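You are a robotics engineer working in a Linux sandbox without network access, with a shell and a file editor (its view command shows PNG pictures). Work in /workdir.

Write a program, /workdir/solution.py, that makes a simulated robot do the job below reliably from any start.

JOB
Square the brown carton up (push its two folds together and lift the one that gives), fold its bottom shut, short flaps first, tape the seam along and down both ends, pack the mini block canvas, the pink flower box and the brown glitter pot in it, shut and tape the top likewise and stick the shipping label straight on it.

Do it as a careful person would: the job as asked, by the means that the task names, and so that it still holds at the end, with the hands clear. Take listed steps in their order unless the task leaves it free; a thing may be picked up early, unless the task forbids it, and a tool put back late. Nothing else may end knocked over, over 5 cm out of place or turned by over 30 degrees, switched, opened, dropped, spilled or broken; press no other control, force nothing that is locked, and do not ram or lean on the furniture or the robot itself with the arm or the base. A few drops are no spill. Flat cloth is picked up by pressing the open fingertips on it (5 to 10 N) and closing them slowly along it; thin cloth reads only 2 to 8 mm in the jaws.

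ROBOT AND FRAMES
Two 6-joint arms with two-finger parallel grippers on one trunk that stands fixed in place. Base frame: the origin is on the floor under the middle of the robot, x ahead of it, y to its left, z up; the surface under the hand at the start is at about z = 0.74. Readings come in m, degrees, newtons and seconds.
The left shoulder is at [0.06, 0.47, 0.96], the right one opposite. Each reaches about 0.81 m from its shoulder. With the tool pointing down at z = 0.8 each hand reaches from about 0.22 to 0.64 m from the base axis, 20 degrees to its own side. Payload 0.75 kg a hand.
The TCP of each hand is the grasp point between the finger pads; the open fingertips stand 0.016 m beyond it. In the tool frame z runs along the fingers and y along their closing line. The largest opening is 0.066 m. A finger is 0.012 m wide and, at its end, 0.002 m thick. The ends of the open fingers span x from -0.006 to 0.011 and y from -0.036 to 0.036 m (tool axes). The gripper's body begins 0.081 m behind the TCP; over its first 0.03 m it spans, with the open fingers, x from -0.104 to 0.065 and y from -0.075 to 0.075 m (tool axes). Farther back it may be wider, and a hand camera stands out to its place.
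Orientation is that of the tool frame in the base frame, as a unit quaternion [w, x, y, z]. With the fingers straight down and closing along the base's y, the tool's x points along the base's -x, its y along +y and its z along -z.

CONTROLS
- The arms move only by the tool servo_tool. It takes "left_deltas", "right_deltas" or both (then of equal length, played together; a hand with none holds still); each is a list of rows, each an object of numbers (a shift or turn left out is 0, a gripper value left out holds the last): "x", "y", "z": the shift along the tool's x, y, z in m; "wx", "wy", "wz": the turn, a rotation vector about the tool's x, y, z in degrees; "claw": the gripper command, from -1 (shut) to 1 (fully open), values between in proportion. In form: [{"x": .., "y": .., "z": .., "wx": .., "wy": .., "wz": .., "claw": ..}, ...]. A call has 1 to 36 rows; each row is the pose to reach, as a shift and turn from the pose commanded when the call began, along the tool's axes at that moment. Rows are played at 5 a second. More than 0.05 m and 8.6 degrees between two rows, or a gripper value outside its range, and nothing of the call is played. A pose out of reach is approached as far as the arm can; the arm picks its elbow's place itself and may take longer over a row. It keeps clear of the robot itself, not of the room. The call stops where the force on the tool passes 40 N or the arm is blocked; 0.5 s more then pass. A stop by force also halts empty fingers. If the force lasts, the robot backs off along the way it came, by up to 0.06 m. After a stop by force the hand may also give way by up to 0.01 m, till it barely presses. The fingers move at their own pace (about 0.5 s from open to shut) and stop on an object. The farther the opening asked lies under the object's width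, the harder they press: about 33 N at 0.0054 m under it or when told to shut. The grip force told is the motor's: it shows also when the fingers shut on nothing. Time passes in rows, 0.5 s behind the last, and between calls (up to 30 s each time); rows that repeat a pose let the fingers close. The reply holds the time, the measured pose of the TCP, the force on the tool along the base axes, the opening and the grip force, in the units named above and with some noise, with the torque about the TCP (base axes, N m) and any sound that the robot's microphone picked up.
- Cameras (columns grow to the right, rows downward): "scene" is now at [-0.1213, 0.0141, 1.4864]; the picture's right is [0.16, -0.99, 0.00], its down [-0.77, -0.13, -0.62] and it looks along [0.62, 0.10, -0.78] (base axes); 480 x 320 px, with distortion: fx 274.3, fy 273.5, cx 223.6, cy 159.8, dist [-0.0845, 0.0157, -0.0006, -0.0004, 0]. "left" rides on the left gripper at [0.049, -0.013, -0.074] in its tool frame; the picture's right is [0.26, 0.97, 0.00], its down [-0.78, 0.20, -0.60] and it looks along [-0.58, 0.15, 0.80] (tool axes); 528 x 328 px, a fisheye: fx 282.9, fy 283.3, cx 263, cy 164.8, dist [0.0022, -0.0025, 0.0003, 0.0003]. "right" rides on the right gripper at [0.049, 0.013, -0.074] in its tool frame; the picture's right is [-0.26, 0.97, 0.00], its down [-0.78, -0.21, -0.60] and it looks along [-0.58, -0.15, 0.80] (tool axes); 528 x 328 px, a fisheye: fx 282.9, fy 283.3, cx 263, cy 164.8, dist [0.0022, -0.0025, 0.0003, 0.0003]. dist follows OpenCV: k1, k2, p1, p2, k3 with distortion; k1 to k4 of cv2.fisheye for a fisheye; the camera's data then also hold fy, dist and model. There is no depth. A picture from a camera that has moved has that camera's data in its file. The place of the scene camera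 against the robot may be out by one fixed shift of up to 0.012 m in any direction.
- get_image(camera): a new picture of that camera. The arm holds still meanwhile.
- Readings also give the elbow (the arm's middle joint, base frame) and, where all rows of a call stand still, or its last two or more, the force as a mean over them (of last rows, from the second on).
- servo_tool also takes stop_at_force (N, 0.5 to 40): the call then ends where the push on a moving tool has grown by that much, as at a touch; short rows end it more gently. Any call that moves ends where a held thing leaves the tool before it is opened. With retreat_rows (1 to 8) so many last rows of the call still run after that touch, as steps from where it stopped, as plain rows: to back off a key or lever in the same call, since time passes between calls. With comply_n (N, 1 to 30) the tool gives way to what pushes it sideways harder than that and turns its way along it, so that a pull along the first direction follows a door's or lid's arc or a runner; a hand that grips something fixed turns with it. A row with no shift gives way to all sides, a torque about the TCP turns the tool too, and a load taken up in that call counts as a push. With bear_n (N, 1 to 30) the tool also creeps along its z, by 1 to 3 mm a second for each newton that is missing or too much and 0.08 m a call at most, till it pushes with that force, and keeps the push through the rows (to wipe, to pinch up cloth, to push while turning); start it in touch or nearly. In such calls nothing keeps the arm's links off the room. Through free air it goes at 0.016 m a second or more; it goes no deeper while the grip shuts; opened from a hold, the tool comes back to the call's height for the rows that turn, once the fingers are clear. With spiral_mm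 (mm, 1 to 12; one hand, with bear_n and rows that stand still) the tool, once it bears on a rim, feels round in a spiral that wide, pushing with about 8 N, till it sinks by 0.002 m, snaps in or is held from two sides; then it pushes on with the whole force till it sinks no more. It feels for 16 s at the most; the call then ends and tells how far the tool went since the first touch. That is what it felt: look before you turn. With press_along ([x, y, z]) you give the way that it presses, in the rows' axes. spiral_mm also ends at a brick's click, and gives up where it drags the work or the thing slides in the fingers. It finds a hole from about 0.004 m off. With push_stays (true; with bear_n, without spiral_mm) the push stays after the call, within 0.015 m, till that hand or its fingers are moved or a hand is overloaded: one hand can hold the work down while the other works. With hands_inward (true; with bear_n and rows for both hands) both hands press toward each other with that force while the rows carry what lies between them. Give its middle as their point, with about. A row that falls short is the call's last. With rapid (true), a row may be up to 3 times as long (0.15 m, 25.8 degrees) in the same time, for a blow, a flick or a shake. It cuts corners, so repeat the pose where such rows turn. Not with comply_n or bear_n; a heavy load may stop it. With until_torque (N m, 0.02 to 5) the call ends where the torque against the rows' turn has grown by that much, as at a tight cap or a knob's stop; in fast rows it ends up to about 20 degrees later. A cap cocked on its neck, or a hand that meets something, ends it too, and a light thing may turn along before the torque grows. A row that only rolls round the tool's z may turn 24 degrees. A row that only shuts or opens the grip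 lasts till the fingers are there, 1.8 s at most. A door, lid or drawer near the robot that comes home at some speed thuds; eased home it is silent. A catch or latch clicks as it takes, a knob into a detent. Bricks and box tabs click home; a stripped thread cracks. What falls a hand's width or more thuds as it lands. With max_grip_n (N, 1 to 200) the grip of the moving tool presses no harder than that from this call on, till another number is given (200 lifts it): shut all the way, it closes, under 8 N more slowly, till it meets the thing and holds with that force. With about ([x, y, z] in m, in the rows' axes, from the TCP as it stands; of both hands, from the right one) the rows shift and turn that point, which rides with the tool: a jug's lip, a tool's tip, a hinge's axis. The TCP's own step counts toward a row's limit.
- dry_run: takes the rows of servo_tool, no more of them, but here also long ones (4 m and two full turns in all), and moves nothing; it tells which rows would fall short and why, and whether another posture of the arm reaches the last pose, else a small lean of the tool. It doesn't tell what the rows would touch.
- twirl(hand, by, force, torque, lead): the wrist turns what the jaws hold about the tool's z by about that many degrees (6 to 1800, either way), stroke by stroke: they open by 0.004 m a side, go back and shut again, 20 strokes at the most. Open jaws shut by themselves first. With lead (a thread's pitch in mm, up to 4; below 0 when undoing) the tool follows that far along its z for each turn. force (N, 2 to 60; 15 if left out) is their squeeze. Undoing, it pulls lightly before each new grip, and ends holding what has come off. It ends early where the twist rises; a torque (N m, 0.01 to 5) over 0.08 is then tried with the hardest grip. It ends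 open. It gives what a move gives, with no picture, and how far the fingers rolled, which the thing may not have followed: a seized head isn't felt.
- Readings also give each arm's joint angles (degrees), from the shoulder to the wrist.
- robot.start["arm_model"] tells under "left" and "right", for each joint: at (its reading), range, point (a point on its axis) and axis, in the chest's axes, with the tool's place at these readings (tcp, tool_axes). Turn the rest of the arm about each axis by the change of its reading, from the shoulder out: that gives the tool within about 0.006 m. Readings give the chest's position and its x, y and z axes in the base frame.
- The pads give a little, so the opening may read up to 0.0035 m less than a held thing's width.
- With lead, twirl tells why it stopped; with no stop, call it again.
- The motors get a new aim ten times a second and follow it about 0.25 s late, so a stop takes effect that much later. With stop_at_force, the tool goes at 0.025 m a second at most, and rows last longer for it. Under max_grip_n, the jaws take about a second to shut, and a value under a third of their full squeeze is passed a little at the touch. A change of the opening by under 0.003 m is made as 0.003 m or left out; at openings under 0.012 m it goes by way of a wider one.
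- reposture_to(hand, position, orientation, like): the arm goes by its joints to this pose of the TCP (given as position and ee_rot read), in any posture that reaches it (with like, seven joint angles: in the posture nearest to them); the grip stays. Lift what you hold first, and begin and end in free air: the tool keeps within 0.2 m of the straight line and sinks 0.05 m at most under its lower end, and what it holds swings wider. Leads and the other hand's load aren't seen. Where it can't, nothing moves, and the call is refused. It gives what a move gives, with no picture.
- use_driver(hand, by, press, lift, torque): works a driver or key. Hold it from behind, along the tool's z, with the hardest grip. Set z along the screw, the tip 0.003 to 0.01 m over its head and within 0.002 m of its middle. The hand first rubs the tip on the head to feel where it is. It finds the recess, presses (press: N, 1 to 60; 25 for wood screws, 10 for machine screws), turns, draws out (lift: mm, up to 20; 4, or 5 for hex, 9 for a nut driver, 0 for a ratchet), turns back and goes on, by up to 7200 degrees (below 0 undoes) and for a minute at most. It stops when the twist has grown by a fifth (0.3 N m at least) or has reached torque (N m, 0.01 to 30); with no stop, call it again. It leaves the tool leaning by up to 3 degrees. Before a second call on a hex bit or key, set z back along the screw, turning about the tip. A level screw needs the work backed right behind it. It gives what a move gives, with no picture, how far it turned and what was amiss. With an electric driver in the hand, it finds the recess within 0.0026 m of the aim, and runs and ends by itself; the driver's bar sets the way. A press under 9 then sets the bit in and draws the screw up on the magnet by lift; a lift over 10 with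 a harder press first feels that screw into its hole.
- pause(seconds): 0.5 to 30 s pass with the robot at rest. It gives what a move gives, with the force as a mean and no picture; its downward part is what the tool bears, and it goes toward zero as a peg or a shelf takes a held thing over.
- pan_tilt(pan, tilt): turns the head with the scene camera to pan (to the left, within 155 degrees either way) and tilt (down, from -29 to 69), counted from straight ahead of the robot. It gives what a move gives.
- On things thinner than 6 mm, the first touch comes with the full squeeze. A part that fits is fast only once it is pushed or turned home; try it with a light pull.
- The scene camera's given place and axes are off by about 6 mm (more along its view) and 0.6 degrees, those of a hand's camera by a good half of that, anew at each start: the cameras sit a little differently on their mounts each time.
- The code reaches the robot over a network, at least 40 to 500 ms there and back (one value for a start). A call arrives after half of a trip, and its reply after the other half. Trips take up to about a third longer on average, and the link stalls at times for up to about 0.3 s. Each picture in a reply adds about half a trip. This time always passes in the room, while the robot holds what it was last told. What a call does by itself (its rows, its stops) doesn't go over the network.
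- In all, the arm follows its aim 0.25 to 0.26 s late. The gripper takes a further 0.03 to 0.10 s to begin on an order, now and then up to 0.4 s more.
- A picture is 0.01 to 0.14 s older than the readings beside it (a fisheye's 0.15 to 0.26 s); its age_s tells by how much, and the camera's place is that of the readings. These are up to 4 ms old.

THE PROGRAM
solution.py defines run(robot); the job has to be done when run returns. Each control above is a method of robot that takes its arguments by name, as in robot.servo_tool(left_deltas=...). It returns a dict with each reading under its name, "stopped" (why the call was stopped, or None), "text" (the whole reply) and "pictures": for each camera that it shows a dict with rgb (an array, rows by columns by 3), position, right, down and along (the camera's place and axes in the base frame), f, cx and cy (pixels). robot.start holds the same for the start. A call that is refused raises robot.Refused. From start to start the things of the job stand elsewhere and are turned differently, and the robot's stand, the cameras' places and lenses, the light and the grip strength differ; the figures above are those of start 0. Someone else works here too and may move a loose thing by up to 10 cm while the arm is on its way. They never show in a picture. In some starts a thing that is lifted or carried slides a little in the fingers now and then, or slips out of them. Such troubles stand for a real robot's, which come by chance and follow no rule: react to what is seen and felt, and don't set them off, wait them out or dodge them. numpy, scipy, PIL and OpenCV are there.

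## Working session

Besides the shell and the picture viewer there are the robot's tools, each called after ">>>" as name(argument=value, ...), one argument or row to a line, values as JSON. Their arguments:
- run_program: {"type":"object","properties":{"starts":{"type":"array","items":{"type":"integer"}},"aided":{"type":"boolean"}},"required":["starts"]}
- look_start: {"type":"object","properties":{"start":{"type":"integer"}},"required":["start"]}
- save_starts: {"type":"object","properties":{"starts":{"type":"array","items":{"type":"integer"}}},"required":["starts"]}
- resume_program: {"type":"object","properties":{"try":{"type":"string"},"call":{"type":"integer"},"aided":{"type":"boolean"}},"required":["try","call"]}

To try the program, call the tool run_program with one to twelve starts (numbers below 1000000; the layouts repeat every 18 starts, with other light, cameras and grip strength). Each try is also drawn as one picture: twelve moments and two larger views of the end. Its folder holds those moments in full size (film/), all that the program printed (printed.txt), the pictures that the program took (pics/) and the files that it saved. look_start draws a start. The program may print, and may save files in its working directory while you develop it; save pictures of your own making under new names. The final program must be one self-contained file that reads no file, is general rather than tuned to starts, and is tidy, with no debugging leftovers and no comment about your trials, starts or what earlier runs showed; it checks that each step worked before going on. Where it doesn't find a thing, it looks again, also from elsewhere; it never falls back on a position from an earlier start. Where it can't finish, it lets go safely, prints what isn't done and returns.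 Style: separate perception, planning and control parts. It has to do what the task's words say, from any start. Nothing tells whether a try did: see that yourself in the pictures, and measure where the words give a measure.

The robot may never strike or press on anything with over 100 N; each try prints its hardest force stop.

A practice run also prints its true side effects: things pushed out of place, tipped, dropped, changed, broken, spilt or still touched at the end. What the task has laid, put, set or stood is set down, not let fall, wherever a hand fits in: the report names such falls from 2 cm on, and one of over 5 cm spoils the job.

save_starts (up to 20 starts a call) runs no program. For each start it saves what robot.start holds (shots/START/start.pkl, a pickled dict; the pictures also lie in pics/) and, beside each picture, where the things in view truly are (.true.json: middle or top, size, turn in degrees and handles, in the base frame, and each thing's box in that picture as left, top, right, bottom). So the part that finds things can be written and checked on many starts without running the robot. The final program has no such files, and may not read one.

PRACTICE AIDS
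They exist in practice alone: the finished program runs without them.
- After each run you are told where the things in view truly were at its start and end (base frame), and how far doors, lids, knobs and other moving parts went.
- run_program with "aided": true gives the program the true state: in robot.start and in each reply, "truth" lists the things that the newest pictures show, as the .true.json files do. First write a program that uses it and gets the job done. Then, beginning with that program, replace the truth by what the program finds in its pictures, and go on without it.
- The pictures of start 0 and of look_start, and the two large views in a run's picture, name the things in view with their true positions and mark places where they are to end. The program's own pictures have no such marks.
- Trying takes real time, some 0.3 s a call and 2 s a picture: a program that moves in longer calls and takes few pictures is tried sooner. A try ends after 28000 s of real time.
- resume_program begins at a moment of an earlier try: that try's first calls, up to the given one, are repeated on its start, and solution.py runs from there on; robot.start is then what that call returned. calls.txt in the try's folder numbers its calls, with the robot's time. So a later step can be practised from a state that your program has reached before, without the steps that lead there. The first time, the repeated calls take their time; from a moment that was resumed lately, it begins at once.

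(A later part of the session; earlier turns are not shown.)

```bash
cd /workdir && cat src/things.py src/ways.py
```

```text
# ======================================================================================
# The things of the job
# ======================================================================================

LENGTH, WIDTH, HEIGHT, FLAP, BOARD = 0.22, 0.16, 0.111, 0.08, 0.0035
END = LENGTH / 2 + BOARD  # from the carton's middle to the outside of an end wall
FLANK = WIDTH / 2 + BOARD
LID = HEIGHT / 2 + BOARD  # ... to the outside of its shut flaps
LEGS = HEIGHT / 2 + FLAP  # ... to the edge of its open long flaps
SHORT_HINGE, LONG_HINGE = HEIGHT / 2 - BOARD, HEIGHT / 2
CORNERS = np.array(list(itertools.product((-1.0, 1.0), repeat=3)))


def corners(block):
    return block.centre + CORNERS * block.half @ block.axes.T


def disc(centre, radius, count=20):
    turns = np.linspace(0, 2 * np.pi, count, endpoint=False)
    return centre + radius * np.column_stack([np.cos(turns), np.sin(turns), 0 * turns])


def cylinder(x, y, radius, low, high):
    return np.vstack([disc(vec(x, y, low), radius), disc(vec(x, y, high), radius)])


class Placed(namedtuple("Placed", "p yaw")):
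    """Where a thing stands and how it is turned."""

    @property
    def R(self):
        return rot(Z, self.yaw)

    def at(self, points):
        return self.p + np.asarray(points, float) @ self.R.T

    def nudged(self, x):
        return Placed(self.p + vec(x[0], x[1], 0), self.yaw + x[2])


class Carton(namedtuple("Carton", "p axes angle flaps")):
    """The carton as a tube with flaps.

    Its axes point to the left end wall, to the back wall and to the top. The angle is that between
    the front wall and the left one: nearly 0 when it is flat. Flaps maps (end, kind) to the degrees
    that a pair is folded in, with end 1 for the top and -1 for the bottom.
    """
    colour = "card"

    @classmethod
    def resting(cls, p, yaw, up, angle=90.0, flaps=None):
        """On the table, with the back wall up (up: "back" or "front") or an end up ("top" or "bottom")."""
        flaps = flaps or {(end, kind): 0.0 for end in (1, -1) for kind in ("short", "long")}
        a = heading(yaw)
        n = {"back": Z, "front": -Z, "top": np.cross(Z, a), "bottom": np.cross(a, Z)}[up]
        down = {"top": -1, "bottom": 1}.get(up)
        rise = WIDTH / 2 * sin(angle) + BOARD if down is None else LID if flaps[down, "long"] > 45 else LEGS
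        return cls(at_height(p, TABLE + rise), np.column_stack([a, n, np.cross(a, n)]), angle, flaps)

    @property
    def along(self):
        return self.axes[:, 0]

    @property
    def yaw(self):
        return bearing(self.along)

    @property
    def up(self):
        """Which of its sides is up."""
        n, u = self.axes[2, 1:]
        return ("back" if n > 0 else "front") if abs(n) > abs(u) else ("top" if u > 0 else "bottom")

    @property
    def upper(self):
        return 1 if self.up == "top" else -1

    def folded(self, kind, degrees):
        return self._replace(flaps={**self.flaps, (self.upper, kind): degrees})

    def nudged(self, x):
        """Shifted by x[:2], turned by x[2] and with its angle changed by x[3], if that is given."""
        return Carton.resting(self.p + vec(x[0], x[1], 0), self.yaw + x[2], self.up,
                              self.angle + (x[3] if len(x) > 3 else 0), self.flaps)

    def at(self, s, n, z):
        """A point of the standing carton: along its seam, across it away from the robot, and above its middle."""
        return self.p + self.along * s + np.cross(self.along, Z) * n + Z * z

    def walls(self):
        """For each wall: its kind, its middle, its direction, its outward normal and its length."""
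        a, n, _ = self.axes.T
        slant, out = n * sin(self.angle) - a * cos(self.angle), a * sin(self.angle) + n * cos(self.angle)
        for s in (1, -1):
            yield "long", self.p + slant * s * WIDTH / 2 + n * s * BOARD / 2, a, n * s, LENGTH
            yield "short", self.p + a * s * LENGTH / 2 + out * s * BOARD / 2, slant, out * s, WIDTH

    def panels(self):
        u, blocks = self.axes[:, 2], []
        for kind, middle, way, out, length in self.walls():
            hinge = LONG_HINGE if kind == "long" else SHORT_HINGE
            blocks.append(Block(middle, np.column_stack([way, out, u]), vec(length / 2 + BOARD / 2, BOARD / 2, hinge)))
            for end in (1, -1):
                fold = self.flaps[end, kind]
                reach, face = u * end * cos(fold) - out * sin(fold), out * cos(fold) + u * end * sin(fold)
                blocks.append(Block(middle + u * end * hinge + reach * FLAP / 2, np.column_stack([way, face, reach]),
                                    vec(length / 2 - 0.003, BOARD / 2, FLAP / 2)))
        return blocks

    def solids(self):
        return [corners(block) for block in self.panels()]

    def blocks(self):
        local = (np.vstack(self.solids()) - self.p) @ self.axes
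        return [Block.spanning(local.min(0), local.max(0)).placed(self.p, self.axes)]


class Flat(Placed):
    """The flat carton, by the middle of its outline on the table; its x axis points to the left fold."""
    FOLD, CREASE, HIGH, LOW = (LENGTH + WIDTH) / 2, (LENGTH - WIDTH) / 2, 0.0128, 0.0073
    colour = "card"

    def nudged(self, x):
        return Flat(*super().nudged(x))

    def solids(self):
        def sheet(near, far, half, heights):
            return self.at([(x, y, z) for x, top in zip((near, far), heights) for y in (-half, half) for z in (top - BOARD, top)])
        wall, flap, legs = self.FOLD + 0.0005, self.FOLD - 0.0026, LEGS + 0.0008
        level, sloping = (self.HIGH, self.HIGH), (self.HIGH, self.LOW)
        return [sheet(-flap, self.CREASE, legs, level), sheet(-wall, self.CREASE, LONG_HINGE, level),
                sheet(self.CREASE, flap, legs - BOARD, sloping), sheet(self.CREASE, wall, SHORT_HINGE, sloping),
                sheet(-self.CREASE, flap, legs, (BOARD, BOARD))]

    def creases(self):
        """The ends of the lines that show on its upper side."""
        lines = [((self.CREASE, -0.13, self.HIGH - 0.0005), (self.CREASE, 0.13, self.HIGH - 0.0005))]
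        for s in (1, -1):
            lines.append(((-self.FOLD, s * LONG_HINGE, self.HIGH), (self.CREASE, s * LONG_HINGE, self.HIGH)))
            lines.append(((self.CREASE, s * SHORT_HINGE, self.HIGH), (self.FOLD, s * SHORT_HINGE, self.LOW)))
        return self.at(lines)

    def blocks(self):
        return [Block.spanning((-self.FOLD, -LEGS, 0), (self.FOLD, LEGS, self.HIGH)).placed(self.p, self.R)]


class Item(namedtuple("Item", "p yaw name")):
    """One of the things to be packed, with its length along yaw."""
    SIZES = {"mini block canvas": (0.0795, 0.0555, 0.0255), "pink flower box": (0.0895, 0.052, 0.0335),
             "brown glitter pot": (0.0515, 0.0515, 0.04)}

    @property
    def colour(self):
        return dict(zip(self.SIZES, ("teal", "pink", "orange")))[self.name]

    @property
    def size(self):
        return vec(*self.SIZES[self.name])

    @property
    def round(self):
        return self.name.endswith("pot")

    def nudged(self, x):
        return self._replace(p=self.p + vec(x[0], x[1], 0), yaw=self.yaw + x[2])

    def blocks(self):
        return [Block(self.p + Z * self.size[2] / 2, rot(Z, self.yaw), self.size / 2)]

    def solids(self):
        """What shows its colour: all of a block, the lid of the pot."""
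        length, _, height = self.size
        return [self.p + cylinder(0, 0, length / 2, height - 0.0135, height)] if self.round else [corners(self.blocks()[0])]


class Gun(namedtuple("Gun", "p R")):
    """The tape gun by its middle. Its x axis runs from the handle to the roller; z is up when it lies on the table."""
    LYING = TABLE + 0.029
    HANDLE = Block.spanning((-0.151, -0.029, -0.0145), (-0.023, -0.0078, 0.0135))
    HUB, ROLL = disc(vec(0.0365, 0.008, 0.0245), 0.038), cylinder(0.036, 0.007, 0.053, -0.025, 0.025)
    ROLLER, GRIP, CENTRE = vec(0.14, -0.051, 0), vec(-0.04, -0.0184, -0.0085), vec(0.03, -0.005, 0)
    BLOCKS = (HANDLE, Block.spanning((-0.017, -0.025, -0.029), (0.089, 0.039, 0.026)),
              Block.spanning((0.004, -0.046, -0.029), (0.068, 0.06, 0.026)),
              Block.spanning((0.07, -0.064, -0.029), (0.153, -0.015, 0.026)))
    WEIGHT = 4.0
    colour = "red"

    @classmethod
    def lying(cls, p, yaw):
        return cls(at_height(p, cls.LYING), rot(Z, yaw))

    @property
    def yaw(self):
        return bearing(self.R[:, 0])

    def at(self, points):
        return self.p + points @ self.R.T

    def nudged(self, x):
        return Gun(self.p + vec(x[0], x[1], 0), rot(Z, x[2]) @ self.R)

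    def slipped(self, x):
        """Shifted by x[:3] and turned by x[3:] degrees about its grip, in its own axes."""
        R = self.R @ from_rotvec(np.radians(x[3:]))
        return Gun(self.at(self.GRIP + x[:3]) - R @ self.GRIP, R)

    def solids(self):
        """Its red parts."""
        return [self.at(corners(self.HANDLE)), self.at(self.HUB)]

    def blocks(self):
        return [block.placed(self.p, self.R) for block in self.BLOCKS]


class Label(Placed):
    """The shipping label by its middle; its length runs along yaw, away from the end that stands off its feeder."""
    HALF, FED = vec(0.057, 0.038, 0), TABLE + 0.075
    colour = "white"

    def nudged(self, x):
        return Label(*super().nudged(x))

    def solids(self):
        return [self.at(CORNERS[::2] * self.HALF)]

    def blocks(self):
        """Its feeder."""
        return [Block.spanning((-0.034, -0.06, -0.075), (0.086, 0.06, 0)).placed(self.p, self.R)]


class Leaflet(Placed):
    """The board with the instructions, by the middle of its foot; it leans back along yaw."""
    HALF, HIGH, BACK = 0.21, 0.265, 0.095
    colour = "board"

    def nudged(self, x):
        return Leaflet(*super().nudged(x))

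    def solids(self):
        return [self.at([(x, y, z) for x, z in ((0, 0), (self.BACK, self.HIGH)) for y in (-self.HALF, self.HALF)])]

    def blocks(self):
        slope = math.degrees(math.atan2(self.BACK, self.HIGH))
        board = Block.spanning((0, -self.HALF, 0), (0.1, self.HALF, self.HIGH / cos(slope)))
        return [board.placed(self.p, self.R @ rot(Y, slope))]
# ======================================================================================
# Planning: the ways of the hands for each step
# ======================================================================================

OPEN_TIP, SHUT_TIP = (0.002, 0, 0.016), (0.002, 0, 0.014)


def dragging(flat, by, lean):
    """The right hand presses on the flat carton and slides it along the table."""
    def pose(shift, z, force=0.0):
        return tip_at(flat.p + shift + Z * (Flat.HIGH + z), tool(10, lean), OPEN_TIP, OPEN, force * (0.3 * unit(by) - Z))

    return [leg(right=pose(ZERO, 0.06)), leg(right=[pose(ZERO, 0.005), pose(ZERO, -0.004, 5)], step=0.012),
            leg(right=pose(by, -0.004, 5), step=0.01, hold=1), leg(right=[pose(by, 0.01), pose(by, 0.1)], step=0.02)]


FOLD_GAPS = {"left": 0.005, "right": 0.0155}


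def at_fold(hand, fold, yaw, inward, z, lean=30):
    """The hand's front fingertip that far from the left fold and at that height; its rear one is lower."""
    side, gap = SIDE[hand], FOLD_GAPS[hand]
    R = rot(Z, yaw - 90) @ rot(X, -side * lean) @ tool(0)
    return tip_at(at_height(fold - heading(yaw) * inward, TABLE + z), R, (0.002, -side * (gap / 2 + 0.002), 0.014), gap)


def squaring(flat, spot, goal, yaw, lifts=(0.0, 0.0)):
    """The hands squeeze the folds at spot along them, raise the right one and bend it on to beyond square.

    Meanwhile they bring the middle of the left fold to goal and turn the carton to yaw.
    """
    start, end = flat.at((Flat.FOLD, spot, 0)), goal + heading(yaw + 90) * spot
    span = 2 * Flat.FOLD

    def left(inward, z, t=0.0, lean=30):
        return at_fold("left", start + (end - start) * t, flat.yaw + (yaw - flat.yaw) * t, inward, z + lifts[0], lean)

    def right(inward, z, t=0.0, lean=30):
        return at_fold("right", start + (end - start) * t, flat.yaw + (yaw - flat.yaw) * t, inward, z + lifts[1], lean)

    def raised(angle, press, t=1.0, radial=False):
        p = vec(LENGTH + WIDTH * cos(angle), WIDTH * sin(angle))
        p -= unit(p - (LENGTH * radial, 0)) * press
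        return right(p[0], BOARD + p[1], t, np.interp(angle, (100, 140), (30, 10)))

    def opening(angles):
        ts = ramp(np.array(angles), 30, 80)
        return leg([left(0.004, np.interp(a, (20, 30, 80, 95), (0.010, 0.019, 0.019, 0.014)), t, np.interp(a, (55, 85), (30, 42)))
                    for a, t in zip(angles, ts)], [raised(a, 0.012, t) for a, t in zip(angles, ts)], step=0.012, hold=2)

    clear = left(0.004, 0.014, 1, 42)
    return [leg(left(-0.012, 0.06), right(span + 0.012, 0.06)),
            leg(left(-0.009, 0.0045), right(span + 0.009, 0.00975), step=0.012, hold=2),
            leg(left(0.008, 0.005), right(0.355, 0.0102), step=0.004, hold=2),
            leg([left(0.008, 0.005)] * 2, [right(0.352, 0.025), right(0.35, 0.045)], step=0.005),
            opening(range(20, 31, 5)), opening(range(35, 96, 5)),
            leg(right=raised(100, 0.01, radial=True), step=0.008),
            leg(left=[shifted(clear, (heading(yaw) + Z) * 0.04), shifted(clear, heading(yaw) * 0.15 + Z * 0.2)]),
            leg(right=[raised(a, 0.008, radial=True) for a in range(100, 141, 4)], step=0.012, hold=3),
            leg(right=[raised(a, -0.003, radial=True) for a in range(140, 99, -4)] + [raised(90, -0.03, radial=True)], step=0.012),
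            leg(right=right(LENGTH + 0.07, WIDTH + 0.06, 1))]


NEXT_UP = {"back": "bottom", "bottom": "front", "front": "top", "top": "back"}


def hugging(carton, goal, grip, pitches):
    """The hands take the carton by its end walls, lift it, and set it down as goal, which may be a quarter turn on.

    grip tells how far beyond and above the carton's middle they hold it in the end.
    """
    roll = 0 if goal.up == carton.up else 90
    turn = wrap(goal.yaw - carton.yaw)
    outline = np.vstack(carton.solids()) - carton.p

    def pose(hand, t, lift, off, force=0.0):
        R = rot(Z, turn * t) @ rot(carton.along, roll * t)
        along = R @ carton.along
        centre = at_height(carton.p + (goal.p - carton.p) * t, TABLE + lift - (outline @ R[2]).min())
        back = rot(along, -roll * (1 - t))
        out, down, pitch = along * SIDE[hand], back @ -Z, pitches[hand]
        z, x = down * sin(pitch) - out * cos(pitch), down * cos(pitch) + out * sin(pitch)
        p = centre + back @ (np.cross(along, Z) * grip[0] + Z * grip[1]) + out * (END + off)
        return tip_at(p, np.column_stack([x, np.cross(z, x), z]), OPEN_TIP, OPEN, -out * force)

    held = (-0.004, 7)
    return [both(lambda hand: pose(hand, 0, 0.03, 0.04)), both(lambda hand: pose(hand, 0, 0, 0.02), hold=1),
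            both(lambda hand: [pose(hand, 0, 0, 0), pose(hand, 0, 0, *held)], step=0.006, hold=2),
            both(lambda hand: pose(hand, 0, 0.02, *held), step=0.01),
            both(lambda hand: [pose(hand, t, 0.02, *held) for t in np.linspace(0, 1, 10)], step=0.02, turn=5, hold=1),
            both(lambda hand: pose(hand, 1, 0, *held), step=0.006, hold=2),
            both(lambda hand: [pose(hand, 1, 0, 0), pose(hand, 1, 0, 0.02)], step=0.008),
            both(lambda hand: pose(hand, 1, 0.02, 0.035))]


def on_flap(out, hinge, angle, radius, off):
    """A point outside a flap that is folded in by angle, and the flap's outward normal."""
    normal = out * cos(angle) + Z * sin(angle)
    return hinge + (Z * cos(angle) - out * sin(angle)) * radius + normal * off, normal


def open_tip(angle):
    return np.interp(angle, (20, 70), (-0.003, 0.0065)), 0, 0.016


def folding_short(carton):
    """The hands push both short flaps in at once, so that the carton stays where it is."""
    def pose(hand, angle, off=0.002, torque=0.0):
        out, radius = carton.along * SIDE[hand], np.interp(angle, (70, 120), (0.062, 0.04))
        p, normal = on_flap(out, carton.at(SIDE[hand] * (END - BOARD / 2), 0, SHORT_HINGE), angle, radius, off)
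        R = tool(bearing(-out), np.interp(angle, (90, 135), (45, 30)))
        return tip_at(p, R, open_tip(angle), OPEN, -normal * torque / radius * min(1, angle / 20))

    return [both(lambda hand: pose(hand, 0, 0.035)),
            both(lambda hand: [pose(hand, a, torque=0.28) for a in range(0, 126, 5)], step=0.01, hold=2),
            both(lambda hand: [pose(hand, a) for a in range(125, 49, -15)], step=0.015),
            both(lambda hand: shifted(pose(hand, 50), carton.along * SIDE[hand] * 0.07 + Z * 0.07))]


def creasing(carton, side):
    """The right hand pinches a short flap against its wall, after which it stays below the long flaps."""
    def pose(gap, z):
        s = END - BOARD / 2 + np.interp(gap, (0.04, OPEN), (0.004, 0.013)) - gap / 2
        return tip_at(carton.at(side * s, 0.01, SHORT_HINGE + z), tool(carton.yaw - 90, 8), (0.002, 0, 0.015), gap)

    return [leg(right=pose(OPEN, 0.12)), leg(right=pose(OPEN, 0.03)), leg(right=pose(OPEN, -0.03), step=0.01, hold=1),
            leg(right=[pose(gap, -0.03) for gap in np.linspace(0.06, 0.011, 8)], hold=15),
            leg(right=[pose(gap, -0.025) for gap in np.linspace(0.016, OPEN, 6)] + [pose(OPEN, 0.03), pose(OPEN, 0.12)], step=0.02)]


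def folding_long(carton):
    """The left hand pushes the far long flap in and the right hand the near one."""
    away = np.cross(carton.along, Z)

    def pose(hand, angle, off=0.002, force=0.0):
        p, normal = on_flap(away * SIDE[hand], carton.at(0.03, SIDE[hand] * (FLANK - BOARD / 2), LONG_HINGE), angle, 0.062, off)
        push = -normal * force * min(1, angle / 20)
        if hand == "right":
            return tip_at(p, tool(carton.yaw - 90, 45), open_tip(angle), OPEN, push)
        return tip_at(p, tool(carton.yaw + 170, 62), SHUT_TIP, 0.0, push)

    return [leg(shifted(pose("left", 0, 0.035), carton.along * 0.09 + Z * 0.04), shifted(pose("right", 0, 0.04), Z * 0.06)),
            both(lambda hand: pose(hand, 0, 0.025)),
            both(lambda hand: [pose(hand, a, force=5) for a in range(0, 86, 5)], step=0.008, hold=2),
            both(lambda hand: [pose(hand, a) for a in range(80, 29, -10)], step=0.012),
            leg(shifted(pose("left", 30), away * 0.02 + carton.along * 0.05 + Z * 0.08),
                shifted(pose("right", 30), -away * 0.05 - carton.along * 0.1 + Z * 0.08))]


def holding_shut(carton, z, force=0.0):
    """The left hand's open fingers astride the seam."""
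    return tip_at(carton.at(0.07, 0, LID + z), tool(carton.yaw + 180, 55), (0.0065, 0, 0.016), OPEN, -Z * force)


def holding_corner(carton, z, force=0.0):
    """The left hand's shut fingers on the far left corner, where the gun can pass them."""
    return tip_at(carton.at(0.065, 0.062, LID + z), tool(carton.yaw + 145, 60), (0.0065, 0, 0.014), 0.0, -Z * force)


def grasp_of(item, turn, lean, tilt=0.0):
    """The fingers astride an item, leaning along it."""
    yaw = item.yaw + turn
    return Pose(item.p + Z * max(0.0265, item.size[2] - 0.004), rot(heading(yaw), tilt) @ tool(yaw, lean), OPEN)


def before(grasp, back=0.1):
    """Where the hand's camera has a clear view of what the hand is about to take."""
    return shifted(grasp, grasp.R @ vec(0.025, 0, -back))


def picking(hand, item, *how):
    grasp = grasp_of(item, *how)
    return [leg(**{hand: before(grasp)}), leg(**{hand: shifted(grasp, Z * 0.035)}, hold=1), leg(**{hand: grasp}, step=0.01, hold=1)]


def carrying(hand, item, goal, *how):
    """From the grasp of an item to where it stands as goal."""
    start, end = (grasp_of(place, *how)._replace(gap=None) for place in (item, goal))
    return [leg(**{hand: shifted(start, Z * 0.048)}, step=0.015), leg(**{hand: shifted(end, Z * 0.048)}),
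            leg(**{hand: [shifted(end, Z * 0.012), end]}, step=0.012, hold=2)]


STOWING_LEAN = 12
# Each item's tilt across the carton, which sets it beside the middle with the hand in the middle; and the height of its bed.
BEDS = {"mini block canvas": (24, 0.012), "pink flower box": (-14, 0.012), "brown glitter pot": (-5, 0.046)}


def stowing(carton, item):
    """The right hand lowers an item between the standing flaps."""
    tilt, bed = BEDS[item.name]
    R = rot(carton.along, tilt) @ tool(carton.yaw, STOWING_LEAN)
    rise = (grasp_of(item, 0, 0).p - item.p)[2] * cos(tilt) + item.size[1] / 2 * sin(abs(tilt))
    p = carton.at(-0.004, 0.0875 * R[:, 2] @ np.cross(carton.along, Z), bed + rise - LID)
    above = Pose(at_height(p, carton.p[2] + LEGS + 0.06), R)
    return [leg(right=above, hold=2), leg(right=Pose(p + Z * 0.07, R), step=0.015),
            leg(right=Pose(p + Z * 0.015, R), step=0.01), leg(right=Pose(p, R), step=0.005, hold=2),
            leg(right=above, step=0.015)]


GUN_LEAN = 35
HELD_GUN = Gun(-tool(0, GUN_LEAN).T @ Gun.GRIP, tool(0, GUN_LEAN).T)  # in the tool's frame


def holding_gun(held, gun):
    """The pose of the hand that has the gun so in its fingers, for the gun to be in that place."""
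    R = gun.R @ held.R.T
    return Pose(gun.p - R @ held.p, R)


def taking_gun(gun):
    grasp = holding_gun(HELD_GUN, gun)._replace(gap=0.053)
    return [leg(right=before(grasp, 0.12)._replace(gap=OPEN)), leg(right=shifted(grasp, Z * 0.045), hold=1),
            leg(right=grasp, step=0.012, hold=2)]


def rolling(carton, held, s, z, tilt, along=0.0, up=0.0):
    """The gun's roller at s along the seam and z above the lid, its handle raised by tilt, pushing along and up."""
    R = np.column_stack([-carton.along, np.cross(carton.along, np.cross(Z, carton.along)), np.cross(Z, carton.along)]) @ rot(Z, -tilt)
    pose = holding_gun(held, Gun(carton.at(s, 0, LID + z) - R @ Gun.ROLLER, R))
    return pose._replace(push=carton.along * along + Z * up)


ROLLED = END + 0.012  # where the roller is when it touches an end wall
TAPE_WAY = {  # arguments for rolling
    "come": [(-0.16, 0.03, 74), (-0.15, -0.05, 76)],
    "touch": [(-ROLLED, -0.05, 76), (-ROLLED, -0.05, 76, 6)],
    "climb": [(-ROLLED, -0.02, 76, 6, 2), (-ROLLED, -0.005, 74, 5, 3), (-ROLLED, 0.022, 72, 0, 3), (-0.108, 0.022, 68, 1),
              (-0.106, 0.012, 68, 1, -7), (-0.05, 0.012, 68, 2, -7)],
    "cross": [(0.02, 0.012, 60, 2, -7), (0.085, 0.012, 50, 2, -6)],
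    "round": [(0.108, 0.012, 45, 2, -5), (0.112, 0.013, 45, 2, -1), (0.138, 0.01, 40, 1), (0.135, -0.008, 30)],
    "descend": [(ROLLED, -0.055, 28)],
    "leave": [(0.15, -0.05, 45), (0.17, 0.04, 70), (0.05, 0.1, 70), (-0.12, 0.06, 65)]}


def taping(carton, held):
    return [leg(right=[rolling(carton, held, *place) for place in way]) for way in TAPE_WAY.values()]


# ======================================================================================
# Planning: where the work is done
# ======================================================================================

CARTON, GUN, LABEL, LEAFLET = "brown carton", "tape gun", "shipping label", "leaflet"
ITEMS = tuple(Item.SIZES)
SQUARING_GOAL = vec(0.40, -0.06, TABLE)
# Places for the standing carton about which both hands reach all that they have to: x, y and yaw.
STANDS = [(x, y, yaw) for x in (0.39, 0.38, 0.405) for y in (-0.19, -0.175, -0.205) for yaw in (112, 109, 115)]
WORK_ROOM = [Block.spanning((0.25, -0.32, TABLE), (0.55, -0.015, 1.0)),
             Block.spanning((-0.14, -0.10, 0), (0.17, 0.10, 0.2)).placed(vec(0.39, -0.18, TABLE), rot(Z, 112))]


def nearness(blocks, others):
    points = np.vstack([block.points(0.02) for block in blocks])
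    return min(other.distance(points).min() for other in others)


def clearing(planner, flat, items):
    """How far to slide the flat carton before it is squared up, and the names of the items that are in the way."""
    fixed = planner.blocks(ignore=("table", "platform", CARTON) + ITEMS)
    best, top = None, -np.inf
    goals = [flat.p] + [vec(x, y, TABLE) for x in (0.39, 0.41, 0.43) for y in np.arange(-0.23, -0.1, 0.02)]
    for goal in sorted(goals, key=lambda p: apart(p, flat.p)):
        by = goal - flat.p
        cost = 0.2 * by.any() + np.linalg.norm(by)
        if 1 - cost <= top:
            break
        swept = [flat.nudged((*by[:2] * t, 0)).blocks()[0] for t in (0.33, 0.67, 1)] if by.any() else []
        if swept and nearness(swept, fixed) < min(0.012, nearness(flat.blocks(), fixed)):
            continue
        for spot in (0, 0.03, -0.03):
            plan = squaring(flat.nudged((*by[:2], 0)), spot, SQUARING_GOAL, 90)
            value = planner.worth(plan, ("table", CARTON) + ITEMS, top + cost) - cost - abs(spot)
            if value <= top:
                continue
            line = planner.track("left", joined(plan)["left"]).joints[::2]
            hand = np.vstack([planner.body("left", q, FOLD_GAPS["left"])[0] for q in line])
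            blocking = [item.name for item in items if item.blocks()[0].distance(hand).min() < 0.009
                        or nearness(item.blocks(), swept + WORK_ROOM) < 0.008]
            if value - 0.3 * len(blocking) > top:
                best, top = (by, blocking), value - 0.3 * len(blocking)
    return best


def grasp_options(item, turns=(0, 180)):
    turns = np.arange(0, 360, 30) if item.round else turns
    return [(lean / 150 + abs(tilt) / 25, turn, lean, tilt) for turn in turns for lean in (10, 22, 35) for tilt in (0, 8, -8)]


def moving(planner, hand, item, places):
    """How best to move an item to one of the places (cost, point, yaw): its worth, the item there and the grasp."""
    def plan(goal, *how):
        return picking(hand, item, *how) + carrying(hand, item, goal, *how)

    others = planner.blocks(ignore=("table", "platform", item.name))
    grasps = [(cost + 1 - planner.worth(picking(hand, item, *how), (item.name,)), *how) for cost, *how in grasp_options(item)]
    options = []
    for cost, turn, lean, tilt in sorted(grasps)[:4]:
        for extra, p, yaw in places:
            goal = item._replace(p=p, yaw=yaw - turn)
            room = nearness(goal.blocks(), others)
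            if room > 0.01:
                options.append((cost + extra + max(0.0, 0.03 - room) * 20, goal, turn, lean, tilt))
    if not options:
        raise Trouble(f"there is no room to put the {item.name}")
    return planner.best(options, plan, (item.name,))
```

```bash
cd /workdir && cat src/bot.py src/job.py dev/dbg.py dev/x.py res.sh mk.sh
```

```text
# ======================================================================================
# Control
# ======================================================================================

class Bot:
    """Moves the hands through true poses in the base frame, making up for the give, sag and friction of the joints."""
    GIVE = vec(0.8, 0.29, 0.3, 1.0, 1.3, 5.4)  # degrees for each N m
    SAG = vec(0, 0.156, 0.12, 0.6, 0.45, 0)
    FRICTION = vec(0.17, 0.08, 0.33, 0.15, 0.17, 0.12)  # degrees
    LOADED_FRICTION = vec(0, 0.1, 0, 0, 0, 0)

    def __init__(self, robot):
        self.robot = robot
        self.now = dict(robot.start)
        self.plain = {hand: Arm(hand) for hand in HANDS}  # the arms as the robot takes them to be
        self.arms = dict(self.plain)
        self.heard = ""
        self.command, self.goal, self.slide, self.push, self.burden = {}, {}, {}, {}, {}
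        for hand in HANDS:
            self.bear(hand)
            self.resync(hand)

    def bear(self, hand, weight=0.0, centre=ZERO, contact=ZERO):
        """Tells what the hand holds: its weight, its centre and the point that pushes (tool axes)."""
        self.burden[hand] = weight, centre, contact

    def readings(self, hand):
        """The joint readings, made finer by the reading of the tool's pose."""
        near = vec(*self.now[hand + "_joint angles"])[[0, 1, 3, 4, 5, 6]]
        w, x, y, z = self.now[hand + "_ee_rot"]
        q = self.plain[hand].ik(vec(*self.now[hand + "_position"]), Rotation.from_quat([x, y, z, w]).as_matrix(), near)
        return q if np.abs(q - near).max() < 0.5 else near

    def where(self, hand):
        return Pose(*self.arms[hand].fk(self.readings(hand) + self.arms[hand].offset))

    def posture(self, hand):
        """The true joint angles that the arm aims at."""
        return self.goal[hand] + self.arms[hand].offset

    def aim(self, hand):
        return Pose(*self.arms[hand].fk(self.posture(hand)), None, self.push[hand])

    def gap(self, hand):
        return self.now[hand + "_finger_gap"]

    def listen(self):
        """What was heard since the last time of asking."""
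        heard, self.heard = self.heard, ""
        return heard

    def resync(self, hand):
        """Works out the commanded joint angles from the readings and the load on the motors."""
        arm, q = self.arms[hand], self.readings(hand)
        _, _, points, axes = arm.chain(q)
        load = np.r_[np.cross(axes, points[3] - points)[:3] @ self.now[hand + "_ft_force"],
                     axes[3:] @ self.now[hand + "_ft_torque"]]
        self.command[hand] = q - self.GIVE * load - self.SAG * arm.weight(q)
        self.goal[hand], self.slide[hand], self.push[hand] = q, np.zeros(6), ZERO

    def commands(self, hand, rows):
        """For each row: the joint command, its goal, the way that the joints slide and the push."""
        arm, last, slide, out = self.arms[hand], self.goal[hand], self.slide[hand], []
        held, centre, contact = self.burden[hand]
        for q, _, push in rows:
            q = q - arm.offset
            p, R, points, axes = arm.chain(q)
            effort = np.cross(axes, p + R @ contact - points) @ push + np.cross(axes, p + R @ centre - points) @ Z * held
            weight = arm.weight(q)
            slide, last = np.clip(slide + (q - last) / 0.2, -1, 1), q
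            friction = slide * (self.FRICTION + self.LOADED_FRICTION * abs(weight))
            out.append((q - self.SAG * weight + self.GIVE * effort + friction, q, slide, push))
        return out

    def call(self, name, **arguments):
        try:
            reply = getattr(self.robot, name)(**arguments)
        except self.robot.Refused as refusal:
            raise Trouble(f"the robot refused {name}: {refusal}") from refusal
        self.heard += "".join(line for line in reply["text"].splitlines() if line.startswith("heard"))
        self.now.update(reply)

    def picture(self, camera):
        self.call("get_image", camera=camera)
        return View(self.now["pictures"][camera], self.readings(camera) if camera in HANDS else None)

    @staticmethod
    def delta(origin, pose, gap):
        values = np.r_[origin[1].T @ (pose[0] - origin[0]), np.degrees(rotvec(origin[1].T @ pose[1]))]
        row = dict(zip(("x", "y", "z", "wx", "wy", "wz"), map(float, values)))
        return row if gap is None else dict(row, claw=float(np.clip(2 * gap / OPEN - 1, -1, 1)))

    def play(self, rows, **options):
        """rows: for each hand a list of (true joint angles, gap, push). Returns why it stopped, or None."""
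        commands = {hand: self.commands(hand, r) for hand, r in rows.items()}
        poses = {hand: [self.plain[hand].fk(c[0]) for c in commands[hand]] for hand in rows}
        total, i = max(map(len, rows.values())), 0
        while i < total:
            origin = {hand: self.plain[hand].fk(self.command[hand]) for hand in rows}
            deltas, j = {hand: [] for hand in rows}, i
            while j < total and max(map(len, deltas.values())) < 30:
                if j > i and any(angle_between(origin[hand][1], poses[hand][j][1]) > 115 for hand in rows):
                    break
                legs = {hand: (poses[hand][j - 1] if j > i else origin[hand], poses[hand][j]) for hand in rows}
                n = max(pieces(a, b, 0.049, 8.4) for a, b in legs.values())
                for hand, (a, b) in legs.items():
                    deltas[hand] += [self.delta(origin[hand], between(a, b, (k + 1) / n), rows[hand][j][1]) for k in range(n)]
                j += 1
            self.call("servo_tool", **{hand + "_deltas": d for hand, d in deltas.items()}, **options)
            if self.now["stopped"] or "out of reach" in self.now["text"]:
                for hand in HANDS if self.now["stopped"] else rows:
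                    self.resync(hand)
                return self.now["stopped"] or "a row fell short"
            for hand in rows:
                self.command[hand], self.goal[hand], self.slide[hand], self.push[hand] = commands[hand][j - 1]
            i = j
        return None

    def move(self, step=0.027, turn=6.0, hold=0, **ways):
        """ways: for each hand a pose or a list of poses, joined by straight lines; the hands keep in step."""
        ways = {hand: [self.aim(hand)] + (way if isinstance(way, list) else [way]) for hand, way in ways.items()}
        rows = {hand: [] for hand in ways}
        last = {hand: self.posture(hand) for hand in ways}
        for k in range(1, max(map(len, ways.values()))):
            n = max(max(pieces(w[k - 1], w[k], step, turn), math.ceil(np.linalg.norm(w[k].push - w[k - 1].push) / 3))
                    for w in ways.values())
            t, dt = 0.0, 1 / n
            while t < 1 - 1e-6:
                u = min(t + dt, 1.0)
                q = {hand: self.arms[hand].ik(*between(w[k - 1], w[k], u), last[hand]) for hand, w in ways.items()}
                if max(np.abs(q[hand] - last[hand]).max() for hand in ways) > 10 and dt > 0.1 / n:
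                    dt /= 2
                    continue
                for hand, w in ways.items():
                    if self.arms[hand].margin(q[hand]) < min(-2, self.arms[hand].margin(last[hand]) - 0.1):
                        raise Trouble(f"the {hand} hand does not reach {np.round(w[k].p, 2)}")
                    rows[hand].append((q[hand], w[k].gap, w[k - 1].push * (1 - u) + w[k].push * u))
                last, t, dt = q, u, min(2 * dt, 1 / n)
        return self.play({hand: r + r[-1:] * hold for hand, r in rows.items()})

    def shift(self, hand, *offsets, **pace):
        return self.move(**{hand: [shifted(self.aim(hand), by) for by in offsets]}, **pace)

    def grip(self, hand, gap, rows=3, force=200):
        return self.play({hand: [(self.posture(hand), gap, self.push[hand])] * rows}, max_grip_n=force)

    def travel(self, hand, stops, gap, pace=1.0, hold=2):
        """Goes by the joints through the given postures."""
        stops = [self.posture(hand)] + list(stops)
        rows = []
        for start, end in zip(stops, stops[1:]):
            line = joint_line(start, end)
            poses = [self.arms[hand].fk(q) for q in line]
            cost = [max(0.01, np.linalg.norm(b[0] - a[0]) / 0.04, np.abs(dq).max() / 8, angle_between(a[1], b[1]) / 7.5)
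                    for a, b, dq in zip(poses, poses[1:], np.diff(line, axis=0))]
            spent = np.r_[0, np.cumsum(cost)] / pace
            for mark in np.linspace(0, spent[-1], math.ceil(spent[-1]) + 1)[1:]:
                rows.append((vec(*(np.interp(mark, spent, angles) for angles in line.T)), gap, ZERO))
        why = self.play({hand: rows + rows[-1:] * hold})
        miss = self.readings(hand) - self.goal[hand]
        if not why and np.abs(miss).max() < 3:  # in free air a miss shows that the command is not quite the one reckoned
            self.command[hand] = self.command[hand] + 0.3 * miss
        return why

    def swing_to(self, hand, q):
        """Has the robot itself take the arm to a posture, for where rows cannot lead it."""
        read = q - self.arms[hand].offset
        p, R = self.plain[hand].fk(read)
        x, y, z, w = Rotation.from_matrix(R).as_quat()
        self.call("reposture_to", hand=hand, position=p.tolist(), orientation=[w, x, y, z],
                  like=np.insert(read, 2, 0).tolist())
        self.resync(hand)
# ======================================================================================
# The job
# ======================================================================================

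# Where each hand's camera looks at the flat carton from, and how the hand is rolled, to show the errors of all joints.
CALIBRATION_EYES = {
    "right": [((0.27, -0.40, 1.03), 60), ((0.25, -0.32, 0.98), -60), ((0.24, -0.16, 0.99), 60), ((0.48, -0.21, 1.0), 30),
              ((0.45, -0.15, 1.04), -30), ((0.33, -0.25, 1.1), 0), ((0.42, -0.45, 0.98), 0), ((0.46, -0.45, 0.93), -60)],
    "left": [((0.32, 0.15, 0.99), -60), ((0.39, 0.09, 1.06), -60), ((0.23, 0.04, 1.0), -60), ((0.24, 0.01, 1.03), 60),
             ((0.34, 0.05, 1.0), 0), ((0.51, 0.10, 0.99), 30), ((0.42, 0.10, 0.95), -30), ((0.30, 0.10, 1.12), 90)]}
MIDDLE = vec(0.48, -0.15, TABLE)


def moved(old, new):
    """By how much a thing's place has changed, with a degree counted as a millimetre."""
    return max(apart(old.p, new.p), abs(wrap(new.yaw - old.yaw)) / 1000)


class Worker:
    """Looks for things, and takes the hands along plans."""

    def __init__(self, robot):
        self.bot = Bot(robot)
        self.planner = Planner(self.bot.arms)
        self.table, self.head, self.things = {}, np.zeros(6), {}

    @property
    def carton(self):
        return self.things[CARTON]

    def note(self, name, thing):
        self.things[name] = thing
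        self.planner.things[name] = thing.blocks()
        return thing

    def shot(self, camera):
        view = self.bot.picture(camera)
        return Shot(view.moved(self.head) if camera == "scene" else view.on_arm(self.bot.arms[camera]), self.table[camera])

    def spot(self, name, shot, span=0.12, turn=24):
        """The thing if the shot shows it, else None."""
        thing, score = locate(shot, self.things[name], span, turn)
        return self.note(name, thing) if score > 0.3 else None

    def find(self, name, span=0.12, turn=24):
        """Looks for a thing with the head, then with the hands out of the way, then with the hands' cameras."""
        if self.spot(name, self.shot("scene"), span, turn):
            return self.things[name]
        self.park()
        if self.spot(name, self.shot("scene"), max(span, 0.3), 90):
            return self.things[name]
        for hand, x in itertools.product(HANDS, (0.3, 0.45)):
            pose = looking(hand, vec(x, 0.3 * SIDE[hand] - 0.1, 1.12), at_height(self.things[name].p, TABLE))
            if hand in self.table and self.planner.worth([leg(**{hand: pose})]) > 0:
                self.go(hand, [pose])
                found = self.spot(name, self.shot(hand), 0.25, 90)
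                self.park(hand)
                if found:
                    return found
        raise Trouble(f"the {name} is nowhere to be seen")

    def go(self, hand, poses):
        """Takes the hand round all things to the first of the poses, in a posture that suits the others too."""
        bot, planner = self.bot, self.planner
        end, gap = planner.track(hand, poses, bot.posture(hand)).joints[0], poses[0].gap
        other = planner.body(OTHER[hand], bot.posture(OTHER[hand]), OPEN)
        for _ in range(3):
            why = bot.travel(hand, planner.route(hand, bot.posture(hand), end, OPEN if gap is None else gap, other), gap)
            if not why and np.abs(bot.readings(hand) + bot.arms[hand].offset - end).max() < 8:
                return
            bot.resync(hand)
            if not bot.now["stopped"] and planner.clearance(hand, [bot.posture(hand), end], OPEN) > 0.06:
                bot.swing_to(hand, end)
        raise Trouble(f"the {hand} hand does not get to {np.round(poses[0].p, 2)}")

    def park(self, *hands):
        for hand in hands or HANDS:
            if np.linalg.norm(self.bot.aim(hand).p - HOME[hand].p) > 0.01:
                self.go(hand, [HOME[hand]])

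    def approach(self, plan):
        for hand, poses in joined(plan).items():
            self.go(hand, poses)

    def follow(self, plan):
        for ways, pace in plan:
            why = self.bot.move(**ways, **pace)
            if why:
                raise Trouble(f"a hand was stopped ({why})")

    def choose(self, options, make, ignore=()):
        """The plan for the best of the options."""
        value, arguments = self.planner.best(options, make, ignore)
        if value < -0.5:
            raise Trouble("the hands have no room or no reach for it")
        return arguments

    def begin(self, name, make):
        """Brings the hands to the start of the plan make(thing), and returns the plan once the thing is still there."""
        thing = self.find(name)
        for _ in range(4):
            plan = make(thing)
            self.approach(plan)
            old, thing = thing, self.find(name)
            if moved(old, thing) < 0.012:
                return make(thing)
        raise Trouble(f"the {name} keeps moving")


class Job(Worker):
    """The steps of the job; each ends with a check that it has worked."""

    def look_round(self):
        """Finds the things on the table, and how the arms and the cameras are off."""
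        self.bot.call("pan_tilt", pan=-10, tilt=48)
        self.planner.things["unseen"] = [Block.spanning((0.62, -1, 0), (1, 1, 1.0)), Block.spanning((0, -1, 0), (1, 1, 0.84))]
        self.park()
        self.table["scene"] = table_colour([self.bot.picture("scene")])
        self.things = {CARTON: Flat(MIDDLE, 90), GUN: Gun.lying(MIDDLE - Y * 0.33, 0),
                       LABEL: Label(at_height(MIDDLE + Y * 0.3, Label.FED), 0), LEAFLET: Leaflet(MIDDLE + X * 0.18, 0)}
        self.things.update({name: Item(MIDDLE + Y * 0.25, 0, name) for name in ITEMS})
        self.spot(LEAFLET, self.shot("scene"), 0.22, 32)
        self.calibrate()
        shot = self.shot("scene")
        self.spot(LEAFLET, shot)
        for name in (GUN, LABEL) + ITEMS:
            if not self.spot(name, shot, 0.3, 90 if name in ITEMS else 60):
                self.find(name, 0.4, 90)
        del self.planner.things["unseen"]
        self.gun_place = self.things[GUN]

    def calibrate(self):
        for _ in range(3):
            flat, views = self.find(CARTON, 0.26, 60), {hand: [] for hand in HANDS}
            for hand, eyes in CALIBRATION_EYES.items():
                for eye, roll in eyes:
                    pose = looking(hand, vec(*eye), flat.p, roll)
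                    if self.planner.worth([leg(**{hand: pose})], ("unseen",)) > 0:
                        self.go(hand, [pose])
                        views[hand].append(self.bot.picture(hand))
                self.park(hand)
                self.table[hand] = table_colour(views[hand])
            scene = Shot(self.bot.picture("scene"), self.table["scene"])
            if moved(flat, self.find(CARTON)) < 0.005:
                arms, head, fit = calibrate(flat, scene, {hand: [Shot(v, self.table[hand]) for v in views[hand]] for hand in HANDS})
                if fit > 0.55:
                    self.bot.arms.update(arms)
                    self.head = head
                    return
        raise Trouble("the cameras' pictures do not agree")

    def make_room(self):
        """Moves items that are in the way, and slides the flat carton to where both hands get at its folds."""
        for _ in range(6):
            flat = self.find(CARTON)
            by, blocking = clearing(self.planner, flat, [self.find(name, turn=90) for name in ITEMS])
            if blocking:
                name = max(blocking, key=lambda name: self.things[name].p[1])
                places = [(apart((x, y), (0.36, 0.14)), vec(x, y, TABLE), yaw) for x in (0.34, 0.38, 0.42, 0.46)
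                          for y in np.arange(0.12, 0.34, 0.04) for yaw in (-20, -60)]
                self.move_item("left", name, places)
            elif np.linalg.norm(by) > 0.012:
                goal = flat.p + by
                lean, = self.choose([(lean / 100, lean) for lean in (0, 6, 12)], lambda lean: dragging(flat, by, lean), (CARTON, "table"))
                self.follow(self.begin(CARTON, lambda flat: dragging(flat, goal - flat.p, lean))[1:])
                self.note(CARTON, self.carton._replace(p=goal))
            else:
                return
            self.park()

    def take_item(self, hand, name, how_for):
        """Grips an item; how_for(item) tells how, and that is returned."""
        for _ in range(4):
            old = self.find(name, turn=90)
            how = how_for(old)
            self.approach(picking(hand, old, *how))
            item = self.spot(name, self.shot(hand), 0.035, 12)
            if item and moved(old, item) < 0.02:
                plan = picking(hand, item, *how)
                self.follow(plan[1:])
                self.bot.grip(hand, 0.0, 7, 8)
                if abs(self.bot.gap(hand) + 0.002 - item.size[1]) < 0.007:
                    return how
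                self.release(hand)
            self.park(hand)
        raise Trouble(f"the {hand} hand gets no hold of the {name}")

    def release(self, hand, rise=0.07):
        self.bot.grip(hand, OPEN, 3)
        self.bot.shift(hand, Z * rise, step=0.02)

    def move_item(self, hand, name, places):
        goals = []

        def how_for(item):
            value, (goal, *how) = moving(self.planner, hand, item, places)
            if value < -0.5:
                raise Trouble(f"the {hand} hand has no room or no reach for the {name}")
            goals.append(goal)
            return how

        how = self.take_item(hand, name, how_for)
        for ways, pace in carrying(hand, self.things[name], goals[-1], *how):
            if self.bot.move(**ways, **pace):
                break
        else:
            self.note(name, goals[-1])
        self.release(hand)

    def square(self):
        """Squares the carton up."""
        flat = self.find(CARTON)
        options = [(abs(spot) * 3 + k / 10, spot, SQUARING_GOAL + by, 90)
                   for spot in (0, 0.02, -0.02, 0.035, -0.035) for k, by in enumerate((ZERO, Y * 0.015, -X * 0.015))]
        how = self.choose(options, lambda *how: squaring(flat, *how), ("table", CARTON))
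        plan = self.begin(CARTON, lambda flat: squaring(flat, *how))
        self.follow(plan[:1])
        lifts = [self.feel_table(hand, plan[1].ways[hand][0]) for hand in HANDS]
        plan = squaring(self.carton, *how, lifts)
        self.follow(plan[2:5])
        if np.linalg.norm(self.bot.where("left").p - self.bot.where("right").p) > 0.6:
            raise Trouble("neither fold gives")
        self.follow(plan[5:])
        self.note(CARTON, Carton.resting(how[1] - Y * LENGTH / 2, 90, "back"))
        self.park()
        self.find(CARTON)

    def feel_table(self, hand, pose):
        """How much higher than reckoned the table is for a hand that should just touch it in this pose."""
        self.follow([leg(**{hand: shifted(pose, Z * 0.01)}, step=0.012, hold=2)])
        force = self.bot.now[hand + "_ft_force"][2]
        for z in np.arange(0.006, -0.012, -0.002):
            self.follow([leg(**{hand: shifted(pose, Z * z)}, hold=1)])
            if self.bot.now[hand + "_ft_force"][2] > max(force, 3) + 7:
                lift = self.bot.where(hand).p[2] - pose.p[2]
                self.follow([leg(**{hand: shifted(pose, Z * (lift + 0.0005))})])
                return lift
        raise Trouble(f"the {hand} hand does not feel the table")

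    def turn(self, goals, grip):
        """Lifts the carton by its ends and sets it down as the best of the goals (cost, carton)."""
        carton = self.find(CARTON)
        options = [(cost + (pitch - 10) / 25, goal, grip, {"left": 6, "right": pitch}) for cost, goal in goals for pitch in (10, 13, 16)]
        how = self.choose(options, lambda *how: hugging(carton, *how), (CARTON,))
        self.follow(self.begin(CARTON, lambda carton: hugging(carton, *how)))
        self.note(CARTON, how[0])
        self.park()
        self.find(CARTON)

    def stands(self, up):
        """Places for the standing carton, the cheaper the better the gun reaches along its seam there."""
        cartons = [Carton.resting(vec(x, y, 0), yaw, up, 90, self.carton.flaps) for x, y, yaw in STANDS]
        return [(1 - self.planner.worth(taping(carton, HELD_GUN), self.things) + k / 200, carton) for k, carton in enumerate(cartons)]

    def stand_bottom_up(self):
        self.turn(self.stands("bottom"), (0.035, 0))


def run(robot):
    job = Job(robot)
import pickle, builtins, time, traceback, base64, zlib
np.set_printoptions(precision=3, suppress=True, linewidth=220)
_LOG = open("log.txt", "w")
def log(*a):
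    builtins.print(*a, file=_LOG, flush=True)
class Rec:
    """wraps the robot, records all replies"""
    def __init__(self, robot):
        self.r = robot; self.start = robot.start; self.Refused = robot.Refused
        self.f = open("rec.pkl", "wb"); self.n = 0; self.T = {t['name']: t for t in robot.start.get('truth') or []}; self.last={}
        pickle.dump(("start", {}, robot.start), self.f)
    def __getattr__(self, name):
        fn = getattr(self.r, name)
        def call(**k):
            out = fn(**k); self.n += 1
            if name=='get_image': self.last={t['name']: t for t in out.get('truth') or []}
            self.T.update({t['name']: t for t in out.get('truth') or []})
            o = dict(out)
            if name != 'get_image': o.pop('pictures', None)
            pickle.dump((name, {a: v for a, v in k.items() if 'deltas' not in a}, o), self.f); self.f.flush()
            if out.get('stopped') or 'out of reach' in out['text']: log('   !! call', self.n, 'STOP', (out.get('stopped') or 'short')[:110])
            return out
        return call
    def note(self, *a):
        pickle.dump(("note", {}, a), self.f); self.f.flush()
def st(b, tag="", hands=HANDS):
    s = f"   [{tag}] t={b.now['time']:.0f} n={b.robot.n}"
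    for h in hands:
        p, R = b.where(h)[:2]; a = b.aim(h)
        s += f" | {h[0]} {p} e{np.round((p-a[0])*1000)} r{angle_between(R,a[1]):.1f} F{np.round(b.now[h+'_ft_force'])} g{b.gap(h)}"
    log(s, b.heard)
LOCAL={'':(0,-.08175,0),' back wall':(0,.08175,0),' left wall':(.11175,0,0),' right wall':(-.11175,0,0)}
PIV={}
for e,u in (('bottom',-1),('top',1)):
    PIV.update({f' front {e} flap':(0,-.08175,u*.0555),f' back {e} flap':(0,.08175,u*.0555),f' left {e} flap':(.11175,0,u*.052),f' right {e} flap':(-.11175,0,u*.052)})
def truebox(T):
    A,B=[],[]; s=''
    for n,t in sorted(T.items()):
        k=n.replace('brown carton','')
        if k in LOCAL: A.append(LOCAL[k]); B.append(t['centre'])
        if k in PIV and 'pivot' in t: A.append(PIV[k]); B.append(t['pivot'])
        if 'now' in t and abs(t['now'])>6: s+=f" {''.join(w[0] if w!='bottom' else 'B' for w in k.split())}={t['now']:.0f}"
    if len(A)<3: return None,None,s
    A,B=np.array(A),np.array(B)
    M=Rotation.align_vectors(B-B.mean(0),A-A.mean(0))[0].as_matrix()
    return B.mean(0)-M@A.mean(0),M,s
def against(T,name,a):
    t=T.get({GUN:'red tape gun',LEAFLET:'carton leaflet'}.get(name,name)); s=''
    if isinstance(a,Carton):
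        c,M,s=truebox(T)
        if c is None: return s
        yaw=bearing(M[:,0]); s=f' tilt{angle_between(rot(Z,wrap(a.yaw-yaw))@M,a.axes):.0f}'+s
    elif not t: return ''
    elif isinstance(a,Flat): c,yaw=np.array(t['centre'])+.08*heading(t['yaw']),t['yaw']+180; c[2]=TABLE
    else:
        c,yaw=np.array(t['centre']),t['yaw']+(0 if name==GUN else 90)
        if name in ITEMS: c[2]=t['foot_top_z'][0]
        if name==LEAFLET: c=at_height(c-heading(yaw)*.0965,TABLE)
    return f" err{np.round((a.p-c)*1000)} {0 if getattr(a,'round',0) else wrap(a.yaw-yaw,180):.0f}"+s
_locate=locate
def locate(shot,thing,*a,**k):
    out=_locate(shot,thing,*a,**k); locate.last=(thing,out,shot.view.fisheye); return out
class Dev(Job):
    loud=False
    def spot(self,name,shot,*a,**k):
        out=super().spot(name,shot,*a,**k); old,(t,sc),fe=locate.last; self.bot.robot.note('spot',name,type(old).__name__,tuple(old),tuple(t),sc)
        log(f"   see n={self.bot.robot.n} {name[-6:]}{'*' if fe else ''} {t.p[:2]} {t.yaw:.0f} s{sc:.2f}"+against(self.bot.robot.last,name,t)+('' if out else ' MISS'))
        return out
    def follow(self,plan):
        for i,l in enumerate(plan):
            super().follow([l])
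            if self.loud: st(self.bot,f'leg{i}',list(l.ways))
    def choose(self,options,make,ignore=()):
        t0=time.time(); v,a=self.planner.best(options,make,ignore); log('   choose',round(v,2),[x.p[:2].tolist()+[round(x.yaw)] if hasattr(x,'yaw') else x for x in a],f'{time.time()-t0:.0f}s')
        return super().choose([(0,*a)],make,ignore)
    def peek(self,tag='',cam='scene'):
        self.bot.picture(cam); c,M,s=truebox(self.bot.robot.last); log('   peek',tag,c,s)
    def save(self,tag):
        d={k:v for k,v in vars(self).items() if k not in('bot','planner')}
        def enc(v): return {k:enc(x) for k,x in v.items()} if isinstance(v,dict) else [enc(x) for x in v] if isinstance(v,list) else ('@',type(v).__name__,tuple(v)) if hasattr(v,'_fields') else v
        pickle.dump(dict(n=self.bot.robot.n+BASE,vars=enc(d),obst=list(self.planner.things),arms={h:np.r_[a.offset,a.shoulder-Arm(h).shoulder,a.mount] for h,a in self.bot.arms.items()}),open(f'state_{tag}.pkl','wb'))
    def restore(self,blob):
        S=pickle.loads(zlib.decompress(base64.b64decode(blob)))
        def dec(v): return {k:dec(x) for k,x in v.items()} if isinstance(v,dict) else [dec(x) for x in v] if isinstance(v,list) else globals()[v[1]](*v[2]) if isinstance(v,tuple) and v and isinstance(v[0],str) and v[0]=='@' else v
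        vars(self).update(dec(S['vars'])); self.bot.arms.update({h:Arm(h,e) for h,e in S['arms'].items()})
        for n,t in self.things.items():
            if n in S['obst']: self.note(n,t)
    def steps(self,*names):
        for n in names:
            self.save(n); log(f"== {n} t={self.bot.now['time']:.0f} n={self.bot.robot.n}")
            try: getattr(self,n)()
            except Trouble as e: log('TROUBLE',e); print('TROUBLE',n,e); return
            except Exception: log(traceback.format_exc()); print('CRASH',n); return
        self.save('end'); log(f"== end t={self.bot.now['time']:.0f} n={self.bot.robot.n}")
BASE=0; BLOB=None
def start(robot):
    j=Dev(Rec(robot))
    if BLOB: j.restore(BLOB)
    return j
def run(robot):
    j=start(robot); j.steps('look_round','make_room'); j.loud=True; j.steps('square','stand_bottom_up')
#!/bin/bash
# res.sh runfolder step devfile : builds solution.py to go on from that step of that run; prints the call number
cd /workdir; python3 - "$1" "$2" <<'P'
import sys,pickle,zlib,base64
raw=open(f'runs/{sys.argv[1]}/state_{sys.argv[2]}.pkl','rb').read(); n=pickle.loads(raw)['n']
open('dev/_state.py','w').write(f'BASE={n}; BLOB={base64.b64encode(zlib.compress(raw))!r}\n'); print('call',n)
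P
./mk.sh dev/dbg.py dev/_state.py ${3:-dev/x.py}
#!/bin/bash
# mk.sh [dev files] : src/*.py (+ dev files) -> solution.py
cd /workdir; : > solution.py; first=1
for f in src/base.py src/things.py src/sight.py src/route.py src/ways.py src/bot.py src/job.py "$@"; do
  [ -f $f ] || continue; [ $first = 1 ] || printf '\n\n' >> solution.py; first=0; cat $f >> solution.py; done; python3 -m py_compile solution.py
```

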